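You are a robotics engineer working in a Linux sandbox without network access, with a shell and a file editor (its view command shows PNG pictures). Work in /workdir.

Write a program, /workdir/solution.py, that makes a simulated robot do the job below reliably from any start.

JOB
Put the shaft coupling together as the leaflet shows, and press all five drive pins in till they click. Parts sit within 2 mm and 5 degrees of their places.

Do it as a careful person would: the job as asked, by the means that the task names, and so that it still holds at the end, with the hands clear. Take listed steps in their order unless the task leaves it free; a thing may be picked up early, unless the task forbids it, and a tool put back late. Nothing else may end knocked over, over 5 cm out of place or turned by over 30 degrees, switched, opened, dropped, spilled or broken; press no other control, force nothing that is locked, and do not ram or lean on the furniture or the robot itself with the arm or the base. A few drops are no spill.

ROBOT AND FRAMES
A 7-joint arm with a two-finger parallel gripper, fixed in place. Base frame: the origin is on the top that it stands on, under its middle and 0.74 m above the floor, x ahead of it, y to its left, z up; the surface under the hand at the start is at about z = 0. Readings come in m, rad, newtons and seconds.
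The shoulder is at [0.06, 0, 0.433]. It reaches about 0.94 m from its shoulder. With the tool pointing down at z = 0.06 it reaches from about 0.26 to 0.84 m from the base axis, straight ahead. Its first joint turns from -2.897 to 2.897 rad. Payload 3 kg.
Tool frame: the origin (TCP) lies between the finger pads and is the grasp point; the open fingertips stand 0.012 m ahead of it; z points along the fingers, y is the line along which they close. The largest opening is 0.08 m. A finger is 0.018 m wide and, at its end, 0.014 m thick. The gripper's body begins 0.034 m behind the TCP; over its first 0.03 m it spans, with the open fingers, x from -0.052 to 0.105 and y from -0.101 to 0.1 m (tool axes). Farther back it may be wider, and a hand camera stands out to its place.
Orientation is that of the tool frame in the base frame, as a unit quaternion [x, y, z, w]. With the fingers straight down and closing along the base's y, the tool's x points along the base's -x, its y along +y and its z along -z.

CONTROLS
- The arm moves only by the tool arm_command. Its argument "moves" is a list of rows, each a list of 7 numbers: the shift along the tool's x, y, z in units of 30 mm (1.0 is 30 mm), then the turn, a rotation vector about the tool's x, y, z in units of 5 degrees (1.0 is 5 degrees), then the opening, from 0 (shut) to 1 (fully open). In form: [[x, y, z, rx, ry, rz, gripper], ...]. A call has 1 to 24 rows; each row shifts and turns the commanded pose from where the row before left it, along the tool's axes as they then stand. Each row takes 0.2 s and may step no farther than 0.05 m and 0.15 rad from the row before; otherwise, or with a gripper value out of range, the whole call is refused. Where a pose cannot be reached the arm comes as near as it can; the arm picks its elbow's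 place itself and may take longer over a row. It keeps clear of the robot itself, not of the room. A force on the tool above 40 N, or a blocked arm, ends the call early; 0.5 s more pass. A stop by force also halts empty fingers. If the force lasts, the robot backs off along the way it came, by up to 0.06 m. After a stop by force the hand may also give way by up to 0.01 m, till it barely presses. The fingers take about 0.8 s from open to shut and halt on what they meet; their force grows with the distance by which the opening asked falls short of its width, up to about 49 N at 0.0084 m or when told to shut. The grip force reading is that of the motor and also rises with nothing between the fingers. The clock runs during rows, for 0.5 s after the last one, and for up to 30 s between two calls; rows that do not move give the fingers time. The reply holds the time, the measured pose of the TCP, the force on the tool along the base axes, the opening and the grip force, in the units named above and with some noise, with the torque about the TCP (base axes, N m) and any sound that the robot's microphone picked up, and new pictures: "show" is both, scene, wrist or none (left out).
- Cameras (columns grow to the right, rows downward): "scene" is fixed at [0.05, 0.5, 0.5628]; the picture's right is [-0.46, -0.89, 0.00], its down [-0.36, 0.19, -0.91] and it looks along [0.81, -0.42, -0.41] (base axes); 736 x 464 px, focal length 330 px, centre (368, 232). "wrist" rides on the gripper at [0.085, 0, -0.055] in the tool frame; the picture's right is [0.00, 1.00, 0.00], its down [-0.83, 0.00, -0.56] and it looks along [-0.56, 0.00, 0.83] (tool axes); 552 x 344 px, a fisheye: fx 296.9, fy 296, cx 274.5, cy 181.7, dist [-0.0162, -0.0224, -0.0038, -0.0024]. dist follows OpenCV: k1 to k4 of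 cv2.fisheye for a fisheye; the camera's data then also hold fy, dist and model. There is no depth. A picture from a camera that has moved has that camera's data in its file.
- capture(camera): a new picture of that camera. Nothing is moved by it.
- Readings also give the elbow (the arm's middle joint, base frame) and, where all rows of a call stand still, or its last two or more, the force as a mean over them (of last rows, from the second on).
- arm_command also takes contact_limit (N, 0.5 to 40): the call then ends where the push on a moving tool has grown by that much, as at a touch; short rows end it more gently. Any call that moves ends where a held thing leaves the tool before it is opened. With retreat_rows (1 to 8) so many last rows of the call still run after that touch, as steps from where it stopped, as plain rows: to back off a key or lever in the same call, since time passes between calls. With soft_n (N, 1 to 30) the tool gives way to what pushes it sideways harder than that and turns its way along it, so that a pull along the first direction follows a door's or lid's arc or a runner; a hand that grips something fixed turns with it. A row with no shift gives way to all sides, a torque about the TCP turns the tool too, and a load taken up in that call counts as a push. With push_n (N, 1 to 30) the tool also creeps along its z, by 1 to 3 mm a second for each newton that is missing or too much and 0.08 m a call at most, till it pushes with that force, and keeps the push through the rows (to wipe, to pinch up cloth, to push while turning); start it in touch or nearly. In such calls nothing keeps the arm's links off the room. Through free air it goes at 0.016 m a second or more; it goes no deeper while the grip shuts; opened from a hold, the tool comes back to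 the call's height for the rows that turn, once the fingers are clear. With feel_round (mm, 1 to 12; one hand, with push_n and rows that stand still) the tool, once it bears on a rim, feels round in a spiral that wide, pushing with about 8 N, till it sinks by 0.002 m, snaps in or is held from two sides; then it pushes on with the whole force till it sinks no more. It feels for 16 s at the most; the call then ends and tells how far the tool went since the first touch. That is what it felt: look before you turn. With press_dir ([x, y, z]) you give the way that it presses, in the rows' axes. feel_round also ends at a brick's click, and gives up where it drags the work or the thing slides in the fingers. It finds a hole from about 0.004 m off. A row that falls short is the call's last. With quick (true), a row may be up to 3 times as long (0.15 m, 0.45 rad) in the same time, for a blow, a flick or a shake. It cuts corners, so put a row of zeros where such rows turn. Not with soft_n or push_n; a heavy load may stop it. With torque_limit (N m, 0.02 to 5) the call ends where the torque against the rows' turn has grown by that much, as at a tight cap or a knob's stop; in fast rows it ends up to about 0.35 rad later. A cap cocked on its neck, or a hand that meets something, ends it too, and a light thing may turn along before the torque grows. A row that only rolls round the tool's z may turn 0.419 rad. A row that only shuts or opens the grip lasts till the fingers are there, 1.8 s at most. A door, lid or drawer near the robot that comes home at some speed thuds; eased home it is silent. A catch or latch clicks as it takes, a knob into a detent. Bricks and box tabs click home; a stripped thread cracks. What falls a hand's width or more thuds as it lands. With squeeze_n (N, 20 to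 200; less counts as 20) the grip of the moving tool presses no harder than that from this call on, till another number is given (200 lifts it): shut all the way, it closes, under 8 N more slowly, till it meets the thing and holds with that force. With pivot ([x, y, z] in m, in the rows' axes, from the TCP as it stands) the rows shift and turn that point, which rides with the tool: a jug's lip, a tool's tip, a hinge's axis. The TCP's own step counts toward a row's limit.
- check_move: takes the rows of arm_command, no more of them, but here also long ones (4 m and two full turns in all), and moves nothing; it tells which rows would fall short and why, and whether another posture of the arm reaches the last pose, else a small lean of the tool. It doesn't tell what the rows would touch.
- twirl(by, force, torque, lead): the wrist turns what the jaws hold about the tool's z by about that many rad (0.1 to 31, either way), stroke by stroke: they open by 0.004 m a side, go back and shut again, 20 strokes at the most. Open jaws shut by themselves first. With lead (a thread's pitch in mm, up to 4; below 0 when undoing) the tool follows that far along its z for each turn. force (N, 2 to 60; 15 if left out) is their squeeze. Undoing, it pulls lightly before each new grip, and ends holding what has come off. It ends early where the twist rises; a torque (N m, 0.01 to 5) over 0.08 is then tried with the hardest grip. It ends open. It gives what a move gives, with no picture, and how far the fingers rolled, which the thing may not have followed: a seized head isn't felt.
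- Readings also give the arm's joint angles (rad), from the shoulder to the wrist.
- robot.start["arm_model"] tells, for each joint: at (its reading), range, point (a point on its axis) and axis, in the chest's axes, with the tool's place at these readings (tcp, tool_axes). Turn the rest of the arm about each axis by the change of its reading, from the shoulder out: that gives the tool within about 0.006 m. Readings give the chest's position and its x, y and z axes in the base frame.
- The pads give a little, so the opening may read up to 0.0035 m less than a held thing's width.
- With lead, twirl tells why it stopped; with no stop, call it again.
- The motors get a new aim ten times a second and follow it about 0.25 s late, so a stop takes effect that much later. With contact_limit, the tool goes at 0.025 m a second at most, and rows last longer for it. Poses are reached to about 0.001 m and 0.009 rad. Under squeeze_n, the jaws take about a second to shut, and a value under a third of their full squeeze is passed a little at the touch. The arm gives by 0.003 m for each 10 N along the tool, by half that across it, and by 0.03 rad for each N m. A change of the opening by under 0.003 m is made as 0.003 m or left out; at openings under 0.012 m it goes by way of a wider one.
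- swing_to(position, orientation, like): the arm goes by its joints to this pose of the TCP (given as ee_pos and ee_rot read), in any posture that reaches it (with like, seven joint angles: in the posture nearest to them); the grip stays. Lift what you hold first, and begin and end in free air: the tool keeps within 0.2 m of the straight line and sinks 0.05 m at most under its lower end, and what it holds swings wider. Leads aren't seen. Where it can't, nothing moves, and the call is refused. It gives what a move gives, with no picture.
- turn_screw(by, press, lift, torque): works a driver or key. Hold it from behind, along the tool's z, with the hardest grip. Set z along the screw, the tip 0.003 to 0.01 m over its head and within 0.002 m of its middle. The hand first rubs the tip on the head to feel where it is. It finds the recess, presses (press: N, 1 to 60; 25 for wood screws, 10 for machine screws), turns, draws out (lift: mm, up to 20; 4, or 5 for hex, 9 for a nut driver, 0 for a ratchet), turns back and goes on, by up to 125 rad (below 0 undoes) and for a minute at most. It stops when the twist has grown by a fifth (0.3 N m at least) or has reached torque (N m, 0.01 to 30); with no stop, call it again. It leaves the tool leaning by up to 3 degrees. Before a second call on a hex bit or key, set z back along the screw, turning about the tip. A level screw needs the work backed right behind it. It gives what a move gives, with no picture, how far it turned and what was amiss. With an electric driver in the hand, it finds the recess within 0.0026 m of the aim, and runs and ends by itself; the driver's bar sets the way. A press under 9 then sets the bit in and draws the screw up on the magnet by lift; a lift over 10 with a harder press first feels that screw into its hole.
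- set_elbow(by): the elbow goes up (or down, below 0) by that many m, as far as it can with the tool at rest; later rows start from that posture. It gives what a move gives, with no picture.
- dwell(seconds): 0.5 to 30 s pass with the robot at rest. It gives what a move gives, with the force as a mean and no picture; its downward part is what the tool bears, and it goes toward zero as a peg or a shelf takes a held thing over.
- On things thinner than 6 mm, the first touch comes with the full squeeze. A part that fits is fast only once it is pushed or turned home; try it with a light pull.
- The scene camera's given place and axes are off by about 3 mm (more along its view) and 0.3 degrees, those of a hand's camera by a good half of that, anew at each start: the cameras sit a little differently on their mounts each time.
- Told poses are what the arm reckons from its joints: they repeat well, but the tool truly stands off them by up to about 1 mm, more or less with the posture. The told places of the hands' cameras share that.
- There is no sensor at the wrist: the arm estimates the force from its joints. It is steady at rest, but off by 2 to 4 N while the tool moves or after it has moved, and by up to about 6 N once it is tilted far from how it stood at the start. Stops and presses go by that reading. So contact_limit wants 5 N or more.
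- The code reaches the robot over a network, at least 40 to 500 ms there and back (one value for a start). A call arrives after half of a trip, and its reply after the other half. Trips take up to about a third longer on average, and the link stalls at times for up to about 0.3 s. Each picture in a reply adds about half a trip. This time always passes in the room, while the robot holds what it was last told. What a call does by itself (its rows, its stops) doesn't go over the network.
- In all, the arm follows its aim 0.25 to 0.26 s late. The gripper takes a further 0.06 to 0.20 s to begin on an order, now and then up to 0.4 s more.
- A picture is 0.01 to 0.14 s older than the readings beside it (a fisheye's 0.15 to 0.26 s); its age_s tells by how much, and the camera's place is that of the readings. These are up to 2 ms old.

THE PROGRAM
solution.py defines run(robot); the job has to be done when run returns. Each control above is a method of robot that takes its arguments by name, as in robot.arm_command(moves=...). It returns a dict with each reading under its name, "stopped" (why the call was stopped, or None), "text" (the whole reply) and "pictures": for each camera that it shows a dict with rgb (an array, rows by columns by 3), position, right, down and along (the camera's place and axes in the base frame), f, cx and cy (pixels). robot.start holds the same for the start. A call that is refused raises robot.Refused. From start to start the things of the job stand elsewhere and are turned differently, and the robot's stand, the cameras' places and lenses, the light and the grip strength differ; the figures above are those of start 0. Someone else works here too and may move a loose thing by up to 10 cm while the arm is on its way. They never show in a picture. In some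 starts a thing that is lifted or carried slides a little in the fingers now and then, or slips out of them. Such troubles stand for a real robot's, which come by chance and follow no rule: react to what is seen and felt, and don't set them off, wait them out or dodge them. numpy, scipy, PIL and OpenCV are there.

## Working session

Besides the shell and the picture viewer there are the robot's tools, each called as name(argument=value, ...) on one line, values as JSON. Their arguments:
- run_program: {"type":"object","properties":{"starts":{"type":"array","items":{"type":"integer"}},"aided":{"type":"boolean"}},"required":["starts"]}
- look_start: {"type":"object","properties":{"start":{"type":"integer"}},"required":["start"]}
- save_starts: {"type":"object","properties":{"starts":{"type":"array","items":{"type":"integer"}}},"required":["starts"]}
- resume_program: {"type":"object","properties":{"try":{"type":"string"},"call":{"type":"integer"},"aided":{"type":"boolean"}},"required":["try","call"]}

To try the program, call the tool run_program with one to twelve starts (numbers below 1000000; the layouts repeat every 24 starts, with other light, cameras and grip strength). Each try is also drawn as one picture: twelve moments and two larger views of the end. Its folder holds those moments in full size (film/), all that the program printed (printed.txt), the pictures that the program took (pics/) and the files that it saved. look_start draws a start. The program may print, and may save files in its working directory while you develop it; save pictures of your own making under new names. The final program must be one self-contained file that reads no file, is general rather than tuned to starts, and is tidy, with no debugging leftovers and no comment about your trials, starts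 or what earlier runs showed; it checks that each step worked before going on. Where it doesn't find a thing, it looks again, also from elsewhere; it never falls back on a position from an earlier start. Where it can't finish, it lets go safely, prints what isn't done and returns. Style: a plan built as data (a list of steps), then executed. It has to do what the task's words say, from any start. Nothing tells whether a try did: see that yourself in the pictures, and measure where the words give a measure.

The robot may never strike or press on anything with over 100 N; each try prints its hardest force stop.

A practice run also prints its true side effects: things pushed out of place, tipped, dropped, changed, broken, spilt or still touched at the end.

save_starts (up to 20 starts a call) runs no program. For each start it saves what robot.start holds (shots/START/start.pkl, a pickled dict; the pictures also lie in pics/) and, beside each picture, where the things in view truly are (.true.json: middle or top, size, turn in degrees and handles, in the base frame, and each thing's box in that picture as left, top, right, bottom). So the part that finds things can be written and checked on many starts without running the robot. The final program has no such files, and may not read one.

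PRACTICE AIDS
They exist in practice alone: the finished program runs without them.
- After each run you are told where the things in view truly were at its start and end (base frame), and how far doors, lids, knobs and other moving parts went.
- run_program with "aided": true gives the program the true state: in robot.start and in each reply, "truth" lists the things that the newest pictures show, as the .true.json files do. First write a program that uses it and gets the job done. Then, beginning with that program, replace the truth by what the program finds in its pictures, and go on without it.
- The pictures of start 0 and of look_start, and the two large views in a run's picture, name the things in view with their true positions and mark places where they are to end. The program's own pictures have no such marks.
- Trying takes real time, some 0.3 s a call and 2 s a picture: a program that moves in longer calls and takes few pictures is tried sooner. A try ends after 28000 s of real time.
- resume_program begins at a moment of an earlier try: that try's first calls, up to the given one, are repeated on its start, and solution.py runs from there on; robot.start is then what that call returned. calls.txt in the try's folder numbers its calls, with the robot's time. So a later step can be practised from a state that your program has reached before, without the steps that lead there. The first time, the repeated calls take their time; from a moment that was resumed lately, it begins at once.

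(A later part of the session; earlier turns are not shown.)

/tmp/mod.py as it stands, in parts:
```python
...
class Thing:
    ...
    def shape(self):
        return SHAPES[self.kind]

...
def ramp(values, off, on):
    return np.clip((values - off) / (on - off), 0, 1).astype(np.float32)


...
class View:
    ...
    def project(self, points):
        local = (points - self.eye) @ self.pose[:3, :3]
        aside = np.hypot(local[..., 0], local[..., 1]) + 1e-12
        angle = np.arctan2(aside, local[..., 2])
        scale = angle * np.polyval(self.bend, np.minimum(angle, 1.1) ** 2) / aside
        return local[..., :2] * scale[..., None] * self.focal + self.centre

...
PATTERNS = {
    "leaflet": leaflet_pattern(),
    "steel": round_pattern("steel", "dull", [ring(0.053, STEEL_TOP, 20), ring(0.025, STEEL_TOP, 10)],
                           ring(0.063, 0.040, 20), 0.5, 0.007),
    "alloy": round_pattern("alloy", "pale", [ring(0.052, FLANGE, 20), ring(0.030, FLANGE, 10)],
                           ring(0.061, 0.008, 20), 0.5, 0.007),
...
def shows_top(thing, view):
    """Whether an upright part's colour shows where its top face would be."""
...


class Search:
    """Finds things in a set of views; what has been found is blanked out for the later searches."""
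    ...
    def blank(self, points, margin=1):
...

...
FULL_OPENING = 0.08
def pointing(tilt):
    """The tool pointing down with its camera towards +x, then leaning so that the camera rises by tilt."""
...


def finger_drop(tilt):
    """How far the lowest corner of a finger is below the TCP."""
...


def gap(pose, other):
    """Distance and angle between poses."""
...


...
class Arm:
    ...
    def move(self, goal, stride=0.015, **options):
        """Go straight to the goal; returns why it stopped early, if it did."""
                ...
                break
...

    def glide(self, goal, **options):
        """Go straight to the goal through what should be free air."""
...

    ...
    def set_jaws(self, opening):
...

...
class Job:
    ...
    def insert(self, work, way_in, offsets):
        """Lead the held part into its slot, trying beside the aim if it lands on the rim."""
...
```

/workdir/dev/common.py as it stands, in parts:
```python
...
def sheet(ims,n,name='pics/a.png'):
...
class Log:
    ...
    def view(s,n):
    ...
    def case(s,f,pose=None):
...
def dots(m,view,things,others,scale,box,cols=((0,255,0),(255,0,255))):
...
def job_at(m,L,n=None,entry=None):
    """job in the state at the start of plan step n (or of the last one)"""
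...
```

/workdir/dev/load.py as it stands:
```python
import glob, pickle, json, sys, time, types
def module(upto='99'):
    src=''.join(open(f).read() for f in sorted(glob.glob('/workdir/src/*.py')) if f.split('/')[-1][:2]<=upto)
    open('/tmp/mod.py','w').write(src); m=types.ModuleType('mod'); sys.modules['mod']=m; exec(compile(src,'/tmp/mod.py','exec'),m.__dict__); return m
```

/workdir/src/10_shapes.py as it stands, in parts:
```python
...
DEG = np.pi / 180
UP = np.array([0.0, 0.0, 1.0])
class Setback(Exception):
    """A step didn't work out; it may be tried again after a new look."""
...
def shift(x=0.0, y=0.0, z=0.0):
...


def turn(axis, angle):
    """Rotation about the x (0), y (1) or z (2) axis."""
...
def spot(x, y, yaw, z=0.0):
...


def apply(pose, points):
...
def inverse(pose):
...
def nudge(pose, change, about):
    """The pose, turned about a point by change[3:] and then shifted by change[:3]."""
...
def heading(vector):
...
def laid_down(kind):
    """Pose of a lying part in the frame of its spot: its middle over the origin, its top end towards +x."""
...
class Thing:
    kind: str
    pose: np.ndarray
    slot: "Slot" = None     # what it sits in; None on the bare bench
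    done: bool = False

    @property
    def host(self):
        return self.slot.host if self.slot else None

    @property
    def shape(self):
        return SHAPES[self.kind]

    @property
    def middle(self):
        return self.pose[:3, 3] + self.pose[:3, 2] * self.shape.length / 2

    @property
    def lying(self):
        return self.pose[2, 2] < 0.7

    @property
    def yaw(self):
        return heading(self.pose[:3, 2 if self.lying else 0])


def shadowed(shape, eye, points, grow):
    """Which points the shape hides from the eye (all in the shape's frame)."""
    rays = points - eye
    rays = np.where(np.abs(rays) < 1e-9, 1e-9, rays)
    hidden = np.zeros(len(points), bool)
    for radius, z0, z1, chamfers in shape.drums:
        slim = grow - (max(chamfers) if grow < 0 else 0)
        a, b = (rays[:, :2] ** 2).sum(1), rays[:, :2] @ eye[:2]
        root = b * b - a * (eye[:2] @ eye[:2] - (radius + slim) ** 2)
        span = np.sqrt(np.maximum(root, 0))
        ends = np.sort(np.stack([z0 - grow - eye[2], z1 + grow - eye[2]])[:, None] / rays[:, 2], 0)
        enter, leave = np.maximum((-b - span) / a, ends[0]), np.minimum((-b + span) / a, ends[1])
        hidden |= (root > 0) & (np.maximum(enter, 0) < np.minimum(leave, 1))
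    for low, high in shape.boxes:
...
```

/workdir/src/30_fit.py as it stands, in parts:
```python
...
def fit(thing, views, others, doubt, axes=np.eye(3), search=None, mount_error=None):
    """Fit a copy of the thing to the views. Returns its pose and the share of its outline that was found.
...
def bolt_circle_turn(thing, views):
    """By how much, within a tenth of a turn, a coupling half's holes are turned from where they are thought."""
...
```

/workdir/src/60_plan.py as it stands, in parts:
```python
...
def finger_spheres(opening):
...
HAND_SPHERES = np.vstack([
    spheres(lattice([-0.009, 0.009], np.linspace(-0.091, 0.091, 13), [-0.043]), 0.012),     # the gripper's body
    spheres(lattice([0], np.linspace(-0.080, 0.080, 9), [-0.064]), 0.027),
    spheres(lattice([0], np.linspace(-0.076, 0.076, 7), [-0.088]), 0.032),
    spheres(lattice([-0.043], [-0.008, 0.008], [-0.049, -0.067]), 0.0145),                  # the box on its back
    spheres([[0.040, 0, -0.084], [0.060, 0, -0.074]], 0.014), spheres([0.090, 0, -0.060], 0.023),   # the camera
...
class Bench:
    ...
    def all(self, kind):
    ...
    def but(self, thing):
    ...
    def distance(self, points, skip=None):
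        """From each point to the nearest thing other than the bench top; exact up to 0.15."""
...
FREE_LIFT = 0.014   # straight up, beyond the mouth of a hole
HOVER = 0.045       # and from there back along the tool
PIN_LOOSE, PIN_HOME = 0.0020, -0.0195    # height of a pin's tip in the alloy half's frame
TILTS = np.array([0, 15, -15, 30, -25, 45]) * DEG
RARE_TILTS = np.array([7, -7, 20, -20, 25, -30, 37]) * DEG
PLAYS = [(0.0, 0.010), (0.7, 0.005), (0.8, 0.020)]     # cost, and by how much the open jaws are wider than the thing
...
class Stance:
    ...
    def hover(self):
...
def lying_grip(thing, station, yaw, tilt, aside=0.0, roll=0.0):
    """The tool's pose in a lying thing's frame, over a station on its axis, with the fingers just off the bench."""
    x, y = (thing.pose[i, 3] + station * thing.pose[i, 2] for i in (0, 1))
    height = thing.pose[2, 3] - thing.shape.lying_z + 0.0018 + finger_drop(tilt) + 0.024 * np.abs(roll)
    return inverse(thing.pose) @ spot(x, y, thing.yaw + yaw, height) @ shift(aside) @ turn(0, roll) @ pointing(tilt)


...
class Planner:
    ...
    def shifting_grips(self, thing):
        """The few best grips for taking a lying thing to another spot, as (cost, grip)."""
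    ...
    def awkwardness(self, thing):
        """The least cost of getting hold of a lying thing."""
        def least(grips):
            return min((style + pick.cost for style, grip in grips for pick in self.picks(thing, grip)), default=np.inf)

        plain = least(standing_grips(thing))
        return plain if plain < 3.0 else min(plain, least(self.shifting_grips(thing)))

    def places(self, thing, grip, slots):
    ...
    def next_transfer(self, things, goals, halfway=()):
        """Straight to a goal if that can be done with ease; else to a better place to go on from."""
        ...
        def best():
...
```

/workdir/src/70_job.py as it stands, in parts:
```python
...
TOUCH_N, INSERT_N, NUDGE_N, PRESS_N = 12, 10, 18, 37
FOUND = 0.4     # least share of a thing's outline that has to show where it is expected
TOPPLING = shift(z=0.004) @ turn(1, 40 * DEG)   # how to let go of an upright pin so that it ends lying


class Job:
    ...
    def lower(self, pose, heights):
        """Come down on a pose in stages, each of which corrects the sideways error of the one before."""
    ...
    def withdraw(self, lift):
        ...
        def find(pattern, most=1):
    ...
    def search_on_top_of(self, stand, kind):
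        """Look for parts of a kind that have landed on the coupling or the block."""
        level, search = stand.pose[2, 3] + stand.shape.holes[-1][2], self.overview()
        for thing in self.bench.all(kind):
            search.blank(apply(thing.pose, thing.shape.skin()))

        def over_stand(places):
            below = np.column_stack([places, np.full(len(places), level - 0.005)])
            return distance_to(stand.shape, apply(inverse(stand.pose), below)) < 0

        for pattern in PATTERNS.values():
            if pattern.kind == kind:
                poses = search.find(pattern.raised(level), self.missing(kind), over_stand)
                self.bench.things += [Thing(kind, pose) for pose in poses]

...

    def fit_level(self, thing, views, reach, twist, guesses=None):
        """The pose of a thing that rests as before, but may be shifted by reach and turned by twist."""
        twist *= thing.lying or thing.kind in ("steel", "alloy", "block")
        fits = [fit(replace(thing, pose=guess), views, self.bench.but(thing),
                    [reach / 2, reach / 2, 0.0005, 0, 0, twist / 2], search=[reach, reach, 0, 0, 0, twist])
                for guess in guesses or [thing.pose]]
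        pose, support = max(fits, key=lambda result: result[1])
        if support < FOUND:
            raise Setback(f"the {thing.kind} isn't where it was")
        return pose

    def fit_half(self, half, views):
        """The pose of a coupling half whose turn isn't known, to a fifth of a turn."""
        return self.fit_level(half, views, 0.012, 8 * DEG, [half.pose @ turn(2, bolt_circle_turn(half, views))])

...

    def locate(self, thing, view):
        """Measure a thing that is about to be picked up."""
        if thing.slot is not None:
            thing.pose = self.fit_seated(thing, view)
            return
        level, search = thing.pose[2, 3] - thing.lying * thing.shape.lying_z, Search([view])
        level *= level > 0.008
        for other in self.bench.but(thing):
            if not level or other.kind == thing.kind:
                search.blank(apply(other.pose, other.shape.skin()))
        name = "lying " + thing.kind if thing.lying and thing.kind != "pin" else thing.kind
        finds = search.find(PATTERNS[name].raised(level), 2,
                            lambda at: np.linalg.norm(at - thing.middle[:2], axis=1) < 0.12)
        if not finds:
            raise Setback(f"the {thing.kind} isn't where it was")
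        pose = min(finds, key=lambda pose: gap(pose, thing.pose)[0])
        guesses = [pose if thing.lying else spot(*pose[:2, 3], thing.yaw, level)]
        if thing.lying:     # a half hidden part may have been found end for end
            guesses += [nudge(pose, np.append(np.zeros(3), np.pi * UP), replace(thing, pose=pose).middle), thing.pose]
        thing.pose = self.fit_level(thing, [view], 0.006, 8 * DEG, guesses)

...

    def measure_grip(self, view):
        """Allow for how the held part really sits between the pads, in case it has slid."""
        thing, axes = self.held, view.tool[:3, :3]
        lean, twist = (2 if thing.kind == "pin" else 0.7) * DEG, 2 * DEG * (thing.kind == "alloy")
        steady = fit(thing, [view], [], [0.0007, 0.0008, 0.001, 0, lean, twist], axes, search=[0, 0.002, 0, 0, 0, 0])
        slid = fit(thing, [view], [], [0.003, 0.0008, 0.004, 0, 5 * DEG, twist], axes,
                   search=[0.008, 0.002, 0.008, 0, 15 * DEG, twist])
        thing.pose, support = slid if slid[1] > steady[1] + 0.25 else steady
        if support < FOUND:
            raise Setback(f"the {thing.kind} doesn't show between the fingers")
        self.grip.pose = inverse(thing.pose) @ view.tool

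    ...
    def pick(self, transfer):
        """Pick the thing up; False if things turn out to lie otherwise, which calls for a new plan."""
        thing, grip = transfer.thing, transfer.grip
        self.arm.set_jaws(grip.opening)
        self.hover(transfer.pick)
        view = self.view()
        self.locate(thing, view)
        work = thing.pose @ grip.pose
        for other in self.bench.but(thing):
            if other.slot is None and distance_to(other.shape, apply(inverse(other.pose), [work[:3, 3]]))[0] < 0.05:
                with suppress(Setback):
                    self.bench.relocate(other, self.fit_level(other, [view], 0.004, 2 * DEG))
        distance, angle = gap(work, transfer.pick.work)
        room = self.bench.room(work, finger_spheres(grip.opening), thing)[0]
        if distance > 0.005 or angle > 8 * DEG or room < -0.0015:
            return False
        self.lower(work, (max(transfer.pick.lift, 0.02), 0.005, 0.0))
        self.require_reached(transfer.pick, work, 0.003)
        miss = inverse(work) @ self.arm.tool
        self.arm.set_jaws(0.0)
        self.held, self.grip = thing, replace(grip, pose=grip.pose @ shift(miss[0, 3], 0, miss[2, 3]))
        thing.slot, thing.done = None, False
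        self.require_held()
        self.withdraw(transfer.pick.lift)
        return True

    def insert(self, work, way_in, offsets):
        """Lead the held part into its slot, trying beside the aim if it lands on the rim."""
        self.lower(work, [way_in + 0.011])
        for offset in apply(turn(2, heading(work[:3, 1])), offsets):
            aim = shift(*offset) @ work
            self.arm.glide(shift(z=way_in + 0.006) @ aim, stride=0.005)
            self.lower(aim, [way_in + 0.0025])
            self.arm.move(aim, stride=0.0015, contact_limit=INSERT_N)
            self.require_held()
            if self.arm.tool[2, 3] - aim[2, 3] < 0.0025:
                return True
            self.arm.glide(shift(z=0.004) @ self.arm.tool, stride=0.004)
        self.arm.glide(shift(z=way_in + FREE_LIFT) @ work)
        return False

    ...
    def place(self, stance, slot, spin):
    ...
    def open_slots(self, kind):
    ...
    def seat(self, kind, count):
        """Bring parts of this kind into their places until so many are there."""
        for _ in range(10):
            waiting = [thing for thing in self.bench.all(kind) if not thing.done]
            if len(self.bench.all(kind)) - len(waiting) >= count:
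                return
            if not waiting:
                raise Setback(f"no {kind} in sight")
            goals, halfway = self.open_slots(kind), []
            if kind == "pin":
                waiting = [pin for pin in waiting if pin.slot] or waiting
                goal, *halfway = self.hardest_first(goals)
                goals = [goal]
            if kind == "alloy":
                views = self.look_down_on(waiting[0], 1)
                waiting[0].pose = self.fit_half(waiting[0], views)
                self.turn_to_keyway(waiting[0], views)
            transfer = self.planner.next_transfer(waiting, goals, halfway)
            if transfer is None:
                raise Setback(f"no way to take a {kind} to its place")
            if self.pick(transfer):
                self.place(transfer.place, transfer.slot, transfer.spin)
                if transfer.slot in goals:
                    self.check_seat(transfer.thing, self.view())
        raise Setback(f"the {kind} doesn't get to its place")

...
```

```bash
cd /workdir && for s in 30 36; do echo "== $s"; grep -E "FAULT|SETBACK|map |stock|ON TOP|PLAN|locate|fit_seated|fit_level (bush|plug)" runs/023_start$s/trace.txt | awk '/FAULT/{f=1} f' | sed -E 's/ q \[.*//; s/pinL?\([-0-9.,]*\) ?//g; s/ +/ /g' | cut -c1-190 > /tmp/tr$s.txt; done; awk '/bush 5|FAULT bush hover/{n++} n>=2' /tmp/tr30.txt | head -48; echo; head -30 /tmp/tr36.txt
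```

```text
== 30
== 36
[535] FAULT bush hover
[574] map 10s steel(0.682,0.176) alloy(0.325,-0.096) block(0.452,-0.156) plug(0.494,0.061) posts 25 leaflet True
[599] map 19s steel(0.682,0.176) alloy(0.325,-0.095) block(0.452,-0.156) plug(0.494,0.061) posts 27 leaflet True
[630] stock bush []
[630] map 18s steel(0.683,0.176) alloy(0.325,-0.095) block(0.452,-0.156) plug(0.494,0.061) posts 27 leaflet True
[630] ON TOP bush [0.66 0.17 0.06]
[630] ON TOP bush [0.66 0.17 0.06]
[630] PLAN w22 bush at [660.03 171.33 56.04] -> steel4 cost 0.9 (0.0,0.8) tilts 0,0
[654] fit_level bush v70 sup 0.38 d [-2.36 5.05 0.05] r [0. 0. 0.] TRUE-ERR [ 3.02 -4.05 0.09] 
[654] !! SETBACK in pick the bush isn't where it was
[685] map 9s steel(0.683,0.176) alloy(0.324,-0.096) block(0.452,-0.156) plug(0.495,0.058) posts 15 leaflet True
[710] map 19s steel(0.683,0.176) alloy(0.326,-0.095) block(0.452,-0.156) plug(0.494,0.058) posts 29 leaflet True
[740] stock bush []
[740] map 17s steel(0.683,0.176) alloy(0.326,-0.095) block(0.452,-0.156) plug(0.494,0.058) posts 29 leaflet True
[740] ON TOP bush [0.66 0.17 0.06]
[740] ON TOP bush [0.66 0.17 0.06]
[740] PLAN w22 bush at [659.45 171.3 55.83] -> steel4 cost 0.9 (0.0,0.8) tilts 0,0
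[763] fit_level bush v85 sup 0.37 d [-3.11 4.12 0.03] r [0. 0. 0.] TRUE-ERR [ 2.17 -4.41 -0.14] 
[763] !! SETBACK in pick the bush isn't where it was
[793] map 10s steel(0.683,0.176) alloy(0.325,-0.095) block(0.452,-0.156) plug(0.492,0.059) posts 11 leaflet True
[823] map 23s steel(0.683,0.176) alloy(0.325,-0.095) block(0.452,-0.156) plug(0.492,0.059) posts 25 leaflet True
[860] stock bush []
[860] map 23s steel(0.683,0.176) alloy(0.325,-0.095) block(0.452,-0.156) plug(0.492,0.059) posts 25 leaflet True
[860] ON TOP bush [0.66 0.17 0.06]
[860] ON TOP bush [0.66 0.17 0.06]
[860] PLAN w22 bush at [659.33 171.8 55.94] -> steel4 cost 0.9 (0.0,0.8) tilts 0,0
[890] fit_level bush v101 sup 0.39 d [-2.51 5.03 0.02] r [0. 0. 0.] TRUE-ERR [ 2.87 -3.77 -0.04] 
[890] !! SETBACK in pick the bush isn't where it was
[922] map 11s steel(0.683,0.176) alloy(0.325,-0.096) block(0.452,-0.157) plug(0.493,0.061) posts 25 leaflet True
[951] map 19s steel(0.683,0.176) alloy(0.325,-0.096) block(0.452,-0.157) plug(0.493,0.061) posts 26 leaflet True
[981] stock bush []
[981] map 18s steel(0.683,0.176) alloy(0.325,-0.096) block(0.452,-0.157) plug(0.493,0.061) posts 26 leaflet True
[981] ON TOP bush [0.66 0.17 0.06]
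[981] ON TOP bush [0.66 0.17 0.06]
[981] PLAN w22 bush at [659.98 171.3 55.99] -> steel4 cost 0.9 (0.0,0.8) tilts 0,0
[1005] fit_level bush v116 sup 0.43 d [-2.8 4.46 -0.04] r [0. 0. 0.] TRUE-ERR [ 2.21 -4.18 -0.04] 
[1026] fit_seated bush v118 sup 0.97 d [ 0.1 -0.11 0.6 ] r [0.22 0.5 0. ] TRUE-ERR [-0.63 0.26 0.44] 
[1026] PLAN w28 plug at [493.14 61.27 20. ] -> steel0 cost 0.8 (0.0,0.3) tilts 15,15
[1033] fit_level plug v119 sup 0.95 d [-3.96 -1.04 -0.03] r [ 0. 0. -0.] TRUE-ERR [ 0.56 0.54 -0.03] 
[1044] FAULT plug tilt
[1076] map 10s steel(0.682,0.176) alloy(0.325,-0.096) block(0.452,-0.156) plug(0.578,0.061) posts 15 leaflet True
[1097] stock plug []
[1097] map 11s steel(0.683,0.176) alloy(0.325,-0.096) block(0.452,-0.156) plug(0.578,0.061) posts 15 leaflet True
[1097] PLAN w28 plug at [578.39 61.31 20. ] -> steel0 cost 0.8 (0.0,0.3) tilts 15,15
[1117] fit_level plug v129 sup 0.37 d [-0.36 -2.91 0.15] r [-0. 0. 0.] TRUE-ERR [-0.55 -1.34 0.15] 
[1117] !! SETBACK in pick the plug isn't where it was
[1147] map 11s steel(0.683,0.176) alloy(0.325,-0.095) block(0.451,-0.156) plug(0.577,0.058) posts 13 leaflet True
[1181] map 23s steel(0.683,0.176) alloy(0.325,-0.095) block(0.451,-0.156) plug(0.577,0.058) posts 27 leaflet True

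[97] FAULT bush hover
[132] map 12s steel(0.278,0.482) alloy(0.192,0.231) block(0.413,0.214) plug(0.152,0.491) bush(0.440,0.542) bush(0.413,0.409) bush(0.213,0.741) bush(0.344,0.694) posts 21 leaflet True
[164] map 21s steel(0.278,0.482) alloy(0.192,0.231) block(0.413,0.214) plug(0.152,0.491) bush(0.214,0.741) bush(0.344,0.694) bush(0.438,0.545) bush(0.413,0.409) posts 28 leaflet True
[195] fit_seated bush v24 sup 0.41 d [1.8 0.24 6.75] r [0.03 0.66 0.01] TRUE-ERR [ 3.39 0.46 -5.08] 
[195] stock bush [1]
[195] map 22s steel(0.278,0.482) alloy(0.192,0.231) block(0.413,0.214) plug(0.152,0.491) bush(0.214,0.741) bush(0.344,0.694) bush(0.438,0.545) bush(0.413,0.409) posts 28 leaflet True
[195] fit_seated bush v25 sup 0.25 d [-0.69 0.14 5.29] r [-0.12 -0.03 0. ] TRUE-ERR [ 0.9 0.36 -6.54] 
[195] !! SETBACK in recover the bush doesn't show in its place
[249] map 12s steel(0.278,0.482) alloy(0.191,0.231) block(0.413,0.214) plug(0.152,0.489) bush(0.413,0.410) bush(0.438,0.544) bush(0.214,0.741) bush(0.344,0.694) posts 19 leaflet True
[281] map 22s steel(0.278,0.482) alloy(0.191,0.232) block(0.413,0.214) plug(0.152,0.489) bush(0.439,0.544) bush(0.414,0.410) bush(0.343,0.695) bush(0.213,0.741) posts 25 leaflet True
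[313] fit_seated bush v39 sup 0.32 d [1.28 0.1 7.2 ] r [0.1 0.26 0.01] TRUE-ERR [ 2.97 0.27 -4.83] 
[313] stock bush []
[313] map 22s steel(0.278,0.482) alloy(0.191,0.232) block(0.413,0.214) plug(0.152,0.489) bush(0.439,0.544) bush(0.414,0.410) bush(0.343,0.695) bush(0.213,0.741) posts 25 leaflet True
[313] ON TOP bush [0.28 0.52 0.06]
[313] ON TOP bush [0.28 0.52 0.06]
[313] PLAN w22 bush at [280.8 520.11 55.97] -> steel2 cost 0.9 (0.0,0.8) tilts 0,-0
[344] fit_level bush v41 sup 0.29 d [-2.93 1.41 0.04] r [ 0. -0. -0.] TRUE-ERR [2.25 0.43 4.01] 
[344] !! SETBACK in pick the bush isn't where it was
[375] map 10s steel(0.278,0.482) alloy(0.192,0.231) block(0.414,0.214) plug(0.154,0.489) bush(0.214,0.742) bush(0.438,0.545) bush(0.344,0.694) bush(0.414,0.409) posts 14 leaflet True
[403] map 20s steel(0.278,0.482) alloy(0.192,0.231) block(0.414,0.214) plug(0.154,0.489) bush(0.438,0.545) bush(0.342,0.695) bush(0.214,0.742) bush(0.414,0.409) posts 28 leaflet True
[433] fit_seated bush v54 sup 0.47 d [1.84 0.19 6.84] r [0.14 0.69 0. ] TRUE-ERR [ 3.37 0.12 -5.02] 
[433] stock bush [1]
[433] map 19s steel(0.278,0.482) alloy(0.192,0.231) block(0.414,0.214) plug(0.154,0.489) bush(0.438,0.545) bush(0.342,0.695) bush(0.214,0.742) bush(0.414,0.409) posts 28 leaflet True
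[433] fit_seated bush v55 sup 0.29 d [-0.89 -0.11 5.99] r [-0.1 -0.06 -0. ] TRUE-ERR [ 0.64 -0.18 -5.87] 
[433] !! SETBACK in recover the bush doesn't show in its place
[483] map 12s steel(0.278,0.482) alloy(0.192,0.231) block(0.413,0.214) plug(0.151,0.490) bush(0.439,0.542) bush(0.414,0.408) bush(0.341,0.694) bush(0.213,0.742) posts 21 leaflet True
[508] fit_seated bush v63 sup 0.44 d [1.66 0.25 6.71] r [ 0.2 0.52 -0. ] TRUE-ERR [ 3. 0.15 -5.83] 
[508] stock bush [1]
[508] map 11s steel(0.278,0.482) alloy(0.192,0.231) block(0.413,0.214) plug(0.151,0.490) bush(0.439,0.542) bush(0.414,0.408) bush(0.341,0.694) bush(0.213,0.742) posts 21 leaflet True
[508] fit_seated bush v64 sup 0.34 d [-0.71 0.24 5.97] r [-0.1 -0.09 0. ] TRUE-ERR [ 0.63 0.14 -6.57] 
```

```bash
cd /workdir/dev && export OMP_NUM_THREADS=1 && cat > /tmp/v1.py <<'EOF'
import sys; sys.path.insert(0,'/workdir/dev')
from common import *
m=module('70'); globals().update(m.__dict__)
ims=[]
def crop(L,n,kind,who=None):
    f=[f for f in L.fits if f[4][-1]==n and f[2]==kind]
    f=max(f,key=lambda f:f[10]); t,vs,o=L.case(f,f[9]); t0=L.case(f)[0]
    return dots(m,vs[0],[t,t0],o,3,400)
L=Log(m,'023_start30'); ims+=[crop(L,70,'bush'),crop(L,129,'plug')]
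L=Log(m,'023_start36'); ims+=[crop(L,24,'bush'),crop(L,25,'bush'),crop(L,41,'bush')]
for run,c in (('023_start45',[0.599,0.028,0.011]),('023_start26',[0.564,0.038,0.01])):
    L=Log(m,run); ns=sorted(L.pics)[-2:]
    for n in ns[-1:] if run.endswith('26') else ns:
        v=L.view(n); p=(v.project(np.array(c))*3).astype(int); im=cv2.resize(np.clip(v.rgb[...,::-1]*(110/np.median(v.rgb[...,1])),0,255).astype(np.uint8),None,fx=3,fy=3)
        x=np.clip(p[0]-200,0,im.shape[1]-400); y=np.clip(p[1]-200,0,im.shape[0]-400); ims.append(im[y:y+400,x:x+400])
sheet(ims,4)
EOF
python /tmp/v1.py; for s in 45 26; do grep -E "FAULT|SETBACK|map |stock|ON TOP|PLAN" ../runs/023_start$s/trace.txt | sed -E 's/ q \[.*//; s/pinL?\([-0-9.,]*\) ?//g; s/ +/ /g; s/(steel|alloy|block|plug)\([-0-9.,]*\) ?//g' | cut -c1-150 | grep -v "map" | head -18; echo; done
```

```text
[114] PLAN w22 bush at [591.77 234.92 10.05] -> steel1 cost 0.9 (0.0,0.8) tilts 0,0
[135] FAULT bush hover
[196] stock bush []
[196] PLAN w22 bush at [583.41 323.28 10.05] -> steel1 cost 0.9 (0.0,0.8) tilts 0,-0
[248] PLAN w22 bush at [682.16 291.08 10.05] -> steel2 cost 1.0 (0.0,0.8) tilts 0,-0
[280] PLAN w22 bush at [745.76 116.8 10.05] -> steel0 cost 1.3 (0.2,0.8) tilts 0,0
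[302] FAULT bush tilt
[417] stock bush []
[417] PLAN w22 bush at [679.12 163.53 10.05] -> steel0 cost 1.5 (0.1,0.8) tilts 15,15
[478] PLAN w22 bush at [647.44 180.64 10.01] -> steel3 cost 1.3 (0.0,0.8) tilts 15,15
[570] stock bush []
[635] stock bush []
[744] stock bush []
[821] stock bush []
[887] stock bush []

[62] PLAN w22 bush at [441.56 384.05 10.05] -> steel2 cost 1.0 (0.0,0.8) tilts 0,0
[104] FAULT bush hover
[204] stock bush []
[204] ON TOP bush [0.6 0.08 0.06]
[204] ON TOP bush [0.6 0.08 0.06]
[204] PLAN w22 bush at [597.11 80.35 55.84] -> steel4 cost 0.9 (0.0,0.8) tilts 0,-0
[261] PLAN w22 bush at [434.97 249.52 10.05] -> steel0 cost 1.0 (0.0,0.8) tilts 0,-0
[296] PLAN w22 bush at [490.83 -25.34 10.05] -> steel2 cost 1.0 (0.0,0.8) tilts 0,-0
[314] FAULT bush tilt
[422] stock bush []
[422] PLAN w22 bush at [698.62 277.25 10.05] -> steel3 cost 1.0 (0.0,0.8) tilts 0,-0
[478] PLAN w22 bush at [490.76 62. 10.05] -> steel2 cost 1.7 (0.8,0.8) tilts 0,-0
[584] stock bush []
[646] stock bush []
[755] stock bush []
[828] stock bush []
[895] stock bush []
```

View /workdir/pics/a.png

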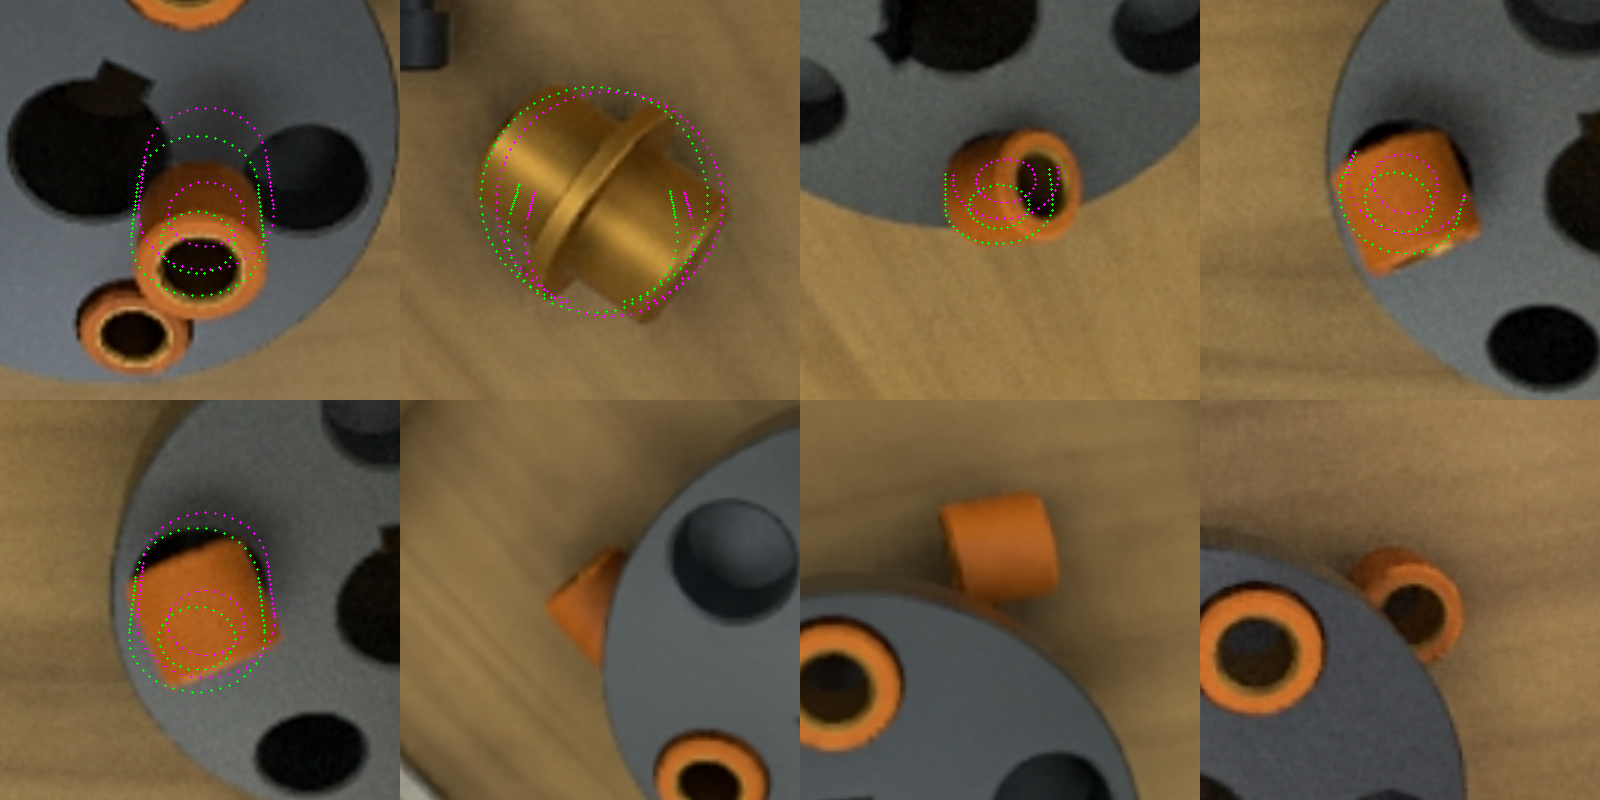

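```bash
cd /workdir; cd dev && export OMP_NUM_THREADS=1 && cat > /tmp/s1.py <<'EOF'
import sys,glob,pickle,collections,numpy as np
S=collections.defaultdict(list)
for d in sorted(glob.glob('/workdir/runs/021_*')+glob.glob('/workdir/runs/013_*')):
    L=pickle.load(open(d+'/log.pkl','rb')); best={}
    for f in L:
        if f[0]=='fit' and f[1] in('fit_level','fit_seated'):
            k=(f[1],f[2],f[4][-1],tuple(np.round(f[9][:2,3]/0.05)) if 0 else f[8][0]); best[k]=max(best.get(k,0),f[10])
    for k,v in best.items(): S[k[0],k[1],k[3]].append(v)
for k,v in sorted(S.items()): print(k,len(v),np.round(np.percentile(v,[0,2,10,50]),2))
EOF
python /tmp/s1.py; sed -n '/^def _wrap/,+3p' debug.py >/dev/null; grep -c . ../runs/023_start45/trace.txt; grep -E "map " ../runs/023_start45/trace.txt | tail -2 | cut -c1-300;  grep -E "map " ../runs/023_start26/trace.txt | tail -2 | cut -c1-300; sed -n '/STEP 2/,/STEP 3/p' ../runs/023_start45/trace.txt | cut -c1-200
```

```text
('fit_level', 'alloy', 0.004) 124 [0.85 0.87 0.9  0.93]
('fit_level', 'alloy', 0.006) 27 [0.83 0.83 0.86 0.89]
('fit_level', 'alloy', 0.007) 136 [0.81 0.84 0.91 0.95]
('fit_level', 'alloy', 0.012) 64 [0.84 0.84 0.86 0.91]
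('fit_level', 'block', 0.004) 49 [0.   0.89 0.99 1.  ]
('fit_level', 'bush', 0.004) 5 [0.   0.07 0.35 0.99]
('fit_level', 'bush', 0.006) 132 [0.67 0.71 0.8  0.96]
('fit_level', 'pin', 0.004) 16 [0.9  0.91 0.93 0.96]
('fit_level', 'pin', 0.006) 229 [0.7  0.89 0.93 0.97]
('fit_level', 'plug', 0.004) 4 [0.71 0.72 0.75 0.85]
('fit_level', 'plug', 0.006) 25 [0.83 0.84 0.86 0.92]
('fit_level', 'steel', 0.004) 15 [0.   0.   0.   0.92]
('fit_level', 'steel', 0.007) 173 [0.08 0.72 0.87 0.94]
('fit_level', 'steel', 0.012) 86 [0.87 0.87 0.91 0.95]
('fit_seated', 'alloy', 0.002) 26 [0.83 0.86 0.91 0.93]
('fit_seated', 'bush', 0.002) 120 [0.84 0.86 0.91 0.98]
('fit_seated', 'pin', 0.002) 137 [0.7  0.76 0.8  0.88]
('fit_seated', 'plug', 0.002) 24 [0.83 0.84 0.87 0.94]
103
[864] map 11s steel(0.595,0.094) alloy(0.283,-0.077) block(0.487,-0.144) plug(0.444,0.093) bush(0.599,0.031) pinL(0.351,0.050) pinL(0.486,0.425) pinL(0.554,-0.191) pinL(0.467,0.180) pinL(0.557,-0.147) posts 14 leaflet True
[887] map 11s steel(0.595,0.094) alloy(0.283,-0.077) block(0.487,-0.144) plug(0.444,0.093) bush(0.599,0.031) pinL(0.351,0.050) pinL(0.486,0.425) pinL(0.554,-0.191) pinL(0.467,0.180) pinL(0.557,-0.147) posts 14 leaflet True
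[873] map 12s steel(0.586,0.094) alloy(0.217,-0.060) block(0.416,-0.189) plug(0.404,-0.006) bush(0.561,0.038) pinL(0.384,-0.080) pinL(0.455,-0.277) pinL(0.704,0.127) pinL(0.381,0.061) pinL(0.421,0.095) posts 15 leaflet True
[895] map 12s steel(0.586,0.095) alloy(0.217,-0.060) block(0.416,-0.189) plug(0.404,-0.006) bush(0.561,0.038) pinL(0.384,-0.080) pinL(0.455,-0.277) pinL(0.704,0.127) pinL(0.381,0.061) pinL(0.421,0.095) posts 15 leaflet True
[62] STEP 2 move away pins that the coupling would hem in
[92]   fit_level pin v11 sup 0.96 d [-0.12 -0.92  0.02] r [-0.    0.    1.21] TRUE-ERR [ 0.38  0.68 -0.18] 
[92]   fit_level pin v11 sup 0.47 d [ 0.22 -0.7   0.03] r [ 0.   -0.   -3.61] TRUE-ERR [ 0.72  0.9  -0.16] 
[92]   fit_level pin v11 sup 0.96 d [ 1.31 -0.51  0.04] r [-0.   0.  -0.2] TRUE-ERR [ 0.36  0.69 -0.16] 
[102]   pick True 0.0422
[102]    vias 1 0.4s
[114] STEP 3 put bush 1 into a pocket
```

```bash
cd /workdir && cp -r src /workdir/dev/src_023 && python - <<'EOF'
p='src/10_shapes.py'; s=open(p).read()
s=s.replace('''    slot: "Slot" = None     # what it sits in; None on the bare bench
    done: bool = False
''','''    slot: "Slot" = None     # what it sits in; None if it is loose
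    done: bool = False
    floor: float = 0.0      # height of what it has fallen on
''')
s=s.replace('''        return heading(self.pose[:3, 2 if self.lying else 0])
''','''        return heading(self.pose[:3, 2 if self.lying else 0])

    @property
    def reversed(self):
        """The pose of a lying thing, turned end for end."""
        return nudge(self.pose, np.append(np.zeros(3), np.pi * UP), self.middle)

    def rests(self):
        """Poses in which it may have come to rest about here; on top of something it may lean into a hole."""
        here = shift(*self.middle[:2], self.floor)
        yaws = np.arange(0, {"pin": 360, "alloy": 0}.get(self.kind, 180), 20) * DEG
        leans = np.array([0, -25, 25] if self.floor else [0]) * DEG
        lying = [here @ spot(0, 0, yaw, -0.012 * abs(lean)) @ turn(1, lean) @ laid_down(self.kind)
                 for yaw, lean in product(yaws, leans)]
        return lying + [here @ turn(2, self.yaw)] * (self.kind != "pin")
''')
open(p,'w').write(s)

p='src/60_plan.py'; s=open(p).read()
s=s.replace("height = thing.pose[2, 3] - thing.shape.lying_z + 0.0018 + finger_drop(tilt) + 0.024 * np.abs(roll)","height = thing.floor + SKIM + finger_drop(tilt) + 0.024 * np.abs(roll)")
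s=s.replace('''HOVER = 0.045       # and from there back along the tool
''','''HOVER = 0.045       # and from there back along the tool
SKIM = 0.0018       # between the fingers and the bench, when they grip low
DRAG = 0.05         # how far a thing is dragged to get it into the open
''')
s=s.replace('''        """The least cost of getting hold of a lying thing."""''','''        """The least cost of lifting the thing from where it is."""''')
s=s.replace('''        return plain if plain < 3.0 else min(plain, least(self.shifting_grips(thing)))
''','''        return min(plain, least(self.shifting_grips(thing))) if thing.lying and plain > 3.0 else plain

    def drag(self, thing):
        """How to drag a thing out from under or beside another: (stance in the open, pose to grip at, opening)."""
        skin, rated = apply(thing.pose, thing.shape.skin()), []
        tilt, short = np.array(list(product(np.array([45, 30, 15]) * DEG, (0.0, 0.005, 0.010)))).T
        for frame in spot(*thing.middle[:2], np.arange(0, 360, 10) * DEG, thing.floor):
            opening = min(2 * np.abs(apply(inverse(frame), skin)[:, 1]).max() + 0.008, FULL_OPENING)
            back = short + np.linspace(0, DRAG, 5)[:, None]
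            way = frame @ shift(-back, 0, SKIM + finger_drop(tilt)) @ pointing(tilt)
            room = self.bench.room(way, np.vstack([finger_spheres(opening), HAND_SPHERES]), thing)[0].min(0)
            freed = self.bench.distance(skin - DRAG * frame[:3, 0], thing).min()
            if freed > 0.005 and room.max() > 0:
                costs = 60 * short + 20 * opening + 2 * ramp(room, 0.005, 0.0) + 2 * ramp(freed, 0.04, 0.0)
                stances = self.stances(way[-1], FREE_LIFT, opening, thing, extra=np.where(room > 0, costs, np.inf))
                rated += [(stance, way[0, stance.index], opening) for stance in stances[:1]]
        if not rated:
            raise Setback(f"no way to get hold of the {thing.kind}")
        return min(rated, key=lambda option: option[0].cost)
''')
open(p,'w').write(s)

p='src/70_job.py'; s=open(p).read()
s=s.replace('''FOUND = 0.4     # least share of a thing's outline that has to show where it is expected
''','''FOUND = 0.4     # least share of a thing's outline that has to show where it is expected
CERTAIN = 0.6   # and the share from which on it can't be resting in another way
''')
s=s.replace("self.bench.things += [Thing(kind, pose) for pose in poses]","self.bench.things += [Thing(kind, pose, floor=level) for pose in poses]")
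a=s.index("    def fit_level("); b=s.index("    def fit_half(")
s=s[:a]+'''    def best_fit(self, thing, views, guesses, reach, twist):
        """The best (pose, support) from guesses that may be shifted by reach and turned by twist."""
        def refined(trial):
            spin = twist * (trial.lying or trial.kind in ("steel", "alloy", "block"))
            sink, lean = (0.003, 8 * DEG) if thing.floor else (0.0005, 0.0)
            return fit(trial, views, self.bench.but(thing), [reach / 2, reach / 2, sink, lean, lean, spin / 2],
                       search=[reach, reach, 0, 0, 0, spin])

        return max((refined(replace(thing, pose=guess)) for guess in guesses), key=lambda result: result[1])

    def fit_level(self, thing, views, reach, twist, guess=None):
        """The pose of a thing that rests as before, but may be shifted by reach and turned by twist."""
        pose, support = self.best_fit(thing, views, [thing.pose if guess is None else guess], reach, twist)
        if support < FOUND:
            raise Setback(f"the {thing.kind} isn't where it was")
        return pose

'''+s[b:]
s=s.replace("8 * DEG, [half.pose @ turn(2, bolt_circle_turn(half, views))])","8 * DEG, half.pose @ turn(2, bolt_circle_turn(half, views)))")
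a=s.index("    def locate("); b=s.index("    def measure_grip(")
s=s[:a]+'''    def spot_anew(self, thing, view):
        """A copy of a loose thing, moved to where its colours show near its last known place."""
        search = Search([view])
        for other in self.bench.but(thing):
            if not thing.floor:
                search.blank(apply(other.pose, other.shape.skin()))
        name = "lying " + thing.kind if thing.lying and thing.kind != "pin" else thing.kind
        finds = [] if thing.floor else search.find(
            PATTERNS[name], 2, lambda at: np.linalg.norm(at - thing.middle[:2], axis=1) < 0.12)
        pose = min(finds, key=lambda pose: gap(pose, thing.pose)[0], default=thing.pose)
        return replace(thing, pose=pose if thing.lying or not finds else spot(*pose[:2, 3], thing.yaw))

    def fit_loose(self, thing, view):
        """The pose of a loose thing, which may have been moved or rest in another way than was thought."""
        spotted = self.spot_anew(thing, view)
        guesses = [spotted.pose, thing.pose] + [spotted.reversed] * (thing.kind == "pin")
        pose, support = self.best_fit(thing, [view], guesses, 0.006, 8 * DEG)
        if support < CERTAIN:
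            pose, support = self.best_fit(thing, [view], guesses + spotted.rests(), 0.012, 10 * DEG)
        if support < (FOUND + CERTAIN) / 2:
            raise Setback(f"the {thing.kind} isn't where it was")
        found = replace(thing, pose=pose)
        alike_ends = found.lying and thing.kind != "pin"
        return found.reversed if alike_ends and pose[:3, 2] @ thing.pose[:3, 2] < 0 else pose

    def fit_seated(self, thing, view, needs=FOUND):
        """The pose of a thing that should be in its slot, where it may lean or stand proud."""
        lean = {"pin": 4, "alloy": 1}.get(thing.kind, 2) * DEG
        twist = 3 * DEG * (thing.kind == "alloy")
        pose, support = fit(thing, [view], self.bench.but(thing), [0.001, 0.001, 0.003, lean, lean, twist],
                            search=[0.002, 0.002, 0.008, 0, 0, twist])
        if support < needs or not shows_top(replace(thing, pose=pose), view):
            raise Setback(f"the {thing.kind} doesn't show in its place")
        return pose

    def locate(self, thing, view):
        thing.pose = self.fit_seated(thing, view) if thing.slot else self.fit_loose(thing, view)

'''+s[b:]
s=s.replace("        thing.slot, thing.done = None, False\n","        thing.slot, thing.done, thing.floor = None, False, 0.0\n")
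s=s.replace('''    def insert(self, work, way_in, offsets):''','''    def draw_out(self, thing):
        """Drag a thing that can't be lifted where it is into the open."""
        for look in (True, False):
            stance, hold, opening = self.planner.drag(thing)
            self.arm.set_jaws(opening)
            self.hover(stance)
            if look:
                self.locate(thing, self.view())
        self.lower(stance.work, (0.02, 0.005, 0.0))
        self.arm.move(hold, stride=0.004, contact_limit=TOUCH_N)
        self.arm.set_jaws(0.0)
        in_hand = inverse(self.arm.tool) @ thing.pose
        self.arm.move(stance.work, stride=0.004, contact_limit=NUDGE_N)
        thing.pose = self.arm.tool @ in_hand
        self.arm.set_jaws(opening)
        self.arm.glide(stance.work, stride=0.008)
        self.withdraw(stance.lift)

    def insert(self, work, way_in, offsets):''')
s=s.replace('''            if transfer is None:
                raise Setback(f"no way to take a {kind} to its place")
            if self.pick(transfer):
''','''            if transfer is None:
                if self.planner.awkwardness(waiting[0]) < np.inf or waiting[0].slot:
                    raise Setback(f"no way to take a {kind} to its place")
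                self.draw_out(waiting[0])
            elif self.pick(transfer):
''')
s=s.replace('''            with suppress(Setback):
                if all(shows_top(thing, view) for view in views):
                    self.fit_seated(thing, views[0])
                    stock.append(thing)
''','''            for view in views if all(shows_top(thing, view) for view in views) else []:
                with suppress(Setback):
                    self.fit_seated(thing, view, CERTAIN)
                    stock.append(thing)
                    break
''')
open(p,'w').write(s)
EOF
cd dev && export OMP_NUM_THREADS=1 && cat > /tmp/t23.py <<'EOF'
import sys; sys.path.insert(0,'/workdir/dev')
from common import *
m=module('70'); globals().update(m.__dict__)
ims=[]; sups=[]
_bf=m.Job.best_fit
def bf(self,*a):
    r=_bf(self,*a); sups.append(round(r[1],2)); return r
m.Job.best_fit=bf
def trial(L,n,kind,pose=None,floor=0.0,true=None):
    j=job_at(m,L); v=L.view(n); sups.clear()
    f=[f for f in L.fits if f[4][-1]==n and f[2]==kind]
    if pose is None: pose=f[0][3]
    others=[Thing(k,p) for k,p,h in f[0][5]] if f else [t for t in j.bench.things if t.kind!=kind or t.done]
    t=Thing(kind,pose,floor=floor); j.bench.things=others+[t]; j.steel=j.bench.all('steel')[0]; t0=time.time()
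    try: t.pose=j.fit_loose(t,v)
    except Setback as e: print(n,'SETBACK',sups); return
    print(n,kind,sups,'err',(t.middle-true)*1000,'axis',t.pose[:3,2],f'{time.time()-t0:.1f}s',flush=True)
    ims.append(dots(m,v,[t],others,3,400)); return j,t
def plan(j,t):
    t0=time.time(); tr=j.planner.next_transfer([t],j.open_slots(t.kind))
    if tr: print('   transfer',tr.cost,'bench' if tr.slot.host is None else 'goal','tilts',[round(np.degrees(np.arcsin(x.work[2,0]))) for x in (tr.pick,tr.place)],f'{time.time()-t0:.1f}s')
    else:
        t0=time.time(); s,h,o=j.planner.drag(t); print('   drag',s.cost,o,h[:3,3]-t.middle,np.degrees(np.arcsin(h[2,0])),f'{time.time()-t0:.1f}s',j.planner.awkwardness(t))
L=Log(m,'023_start30')
plan(*trial(L,70,'bush',shift(.660,.1713,.046),.046,[.6546,.1804,.056]))
plan(*trial(L,129,'plug',shift(.5784,.0613),0,[.579,.060,.02]))
L=Log(m,'023_start36')
for n in (24,25,41): r=trial(L,n,'bush',shift(.2808,.5201,.046),.046,[.281,.522,.052])
plan(*r)
L=Log(m,'023_start45')
for n in sorted(L.pics)[-2:]: r=trial(L,n,'bush',shift(.599,.031),0,[0.599,0.028,0.011])
plan(*r)
L=Log(m,'023_start26')
for n in sorted(L.pics)[-2:]: r=trial(L,n,'bush',shift(.561,.038),0,[0.564,0.038,0.01]) or r
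plan(*r)
sheet(ims[:8],4)
EOF
python /tmp/t23.py
```

```text
70 bush [0.98] err [ 5.17 -8.36  1.01] axis [ 0.01 -0.    1.  ] 0.2s
   transfer 0.8818663161146636 goal tilts [0, 0] 2.0s
129 plug [0.37, 0.98] err [ 0.07  0.42 -0.27] axis [0.33 0.87 0.37] 1.5s
   transfer 0.6197704714624086 bench tilts [8, 7] 3.7s
24 bush [0.36, 0.95] err [ 0.45 -0.01  0.3 ] axis [-0.76 -0.37 -0.54] 3.5s
25 bush [0.41, 1.0] err [-0.25 -0.62  0.58] axis [-0.8  -0.36 -0.48] 3.1s
41 bush [0.51, 1.0] err [-0.77 -0.52 -0.16] axis [-0.79 -0.38 -0.49] 2.9s
   transfer 1.375282010041979 bench tilts [0, 29] 5.1s
99 bush [0.6] err [ 0.21  3.6  -0.96] axis [-0. -0.  1.] 0.6s
100 bush [0.51, 0.79] err [ 0.57  0.84 -0.01] axis [-0.68 -0.74 -0.  ] 3.2s
   transfer 5.360691015655556 bench tilts [7, 7] 5.2s
103 bush [0.93] err [-0.55  0.71  0.08] axis [-0. -0.  1.] 0.2s
104 bush [0.86] err [-0.36  0.55  0.08] axis [ 0. -0.  1.] 0.2s
   drag 1.9976505510791098 0.02977925123049973 [-0.   -0.01  0.01] 14.999999999999998 1.8s inf
```

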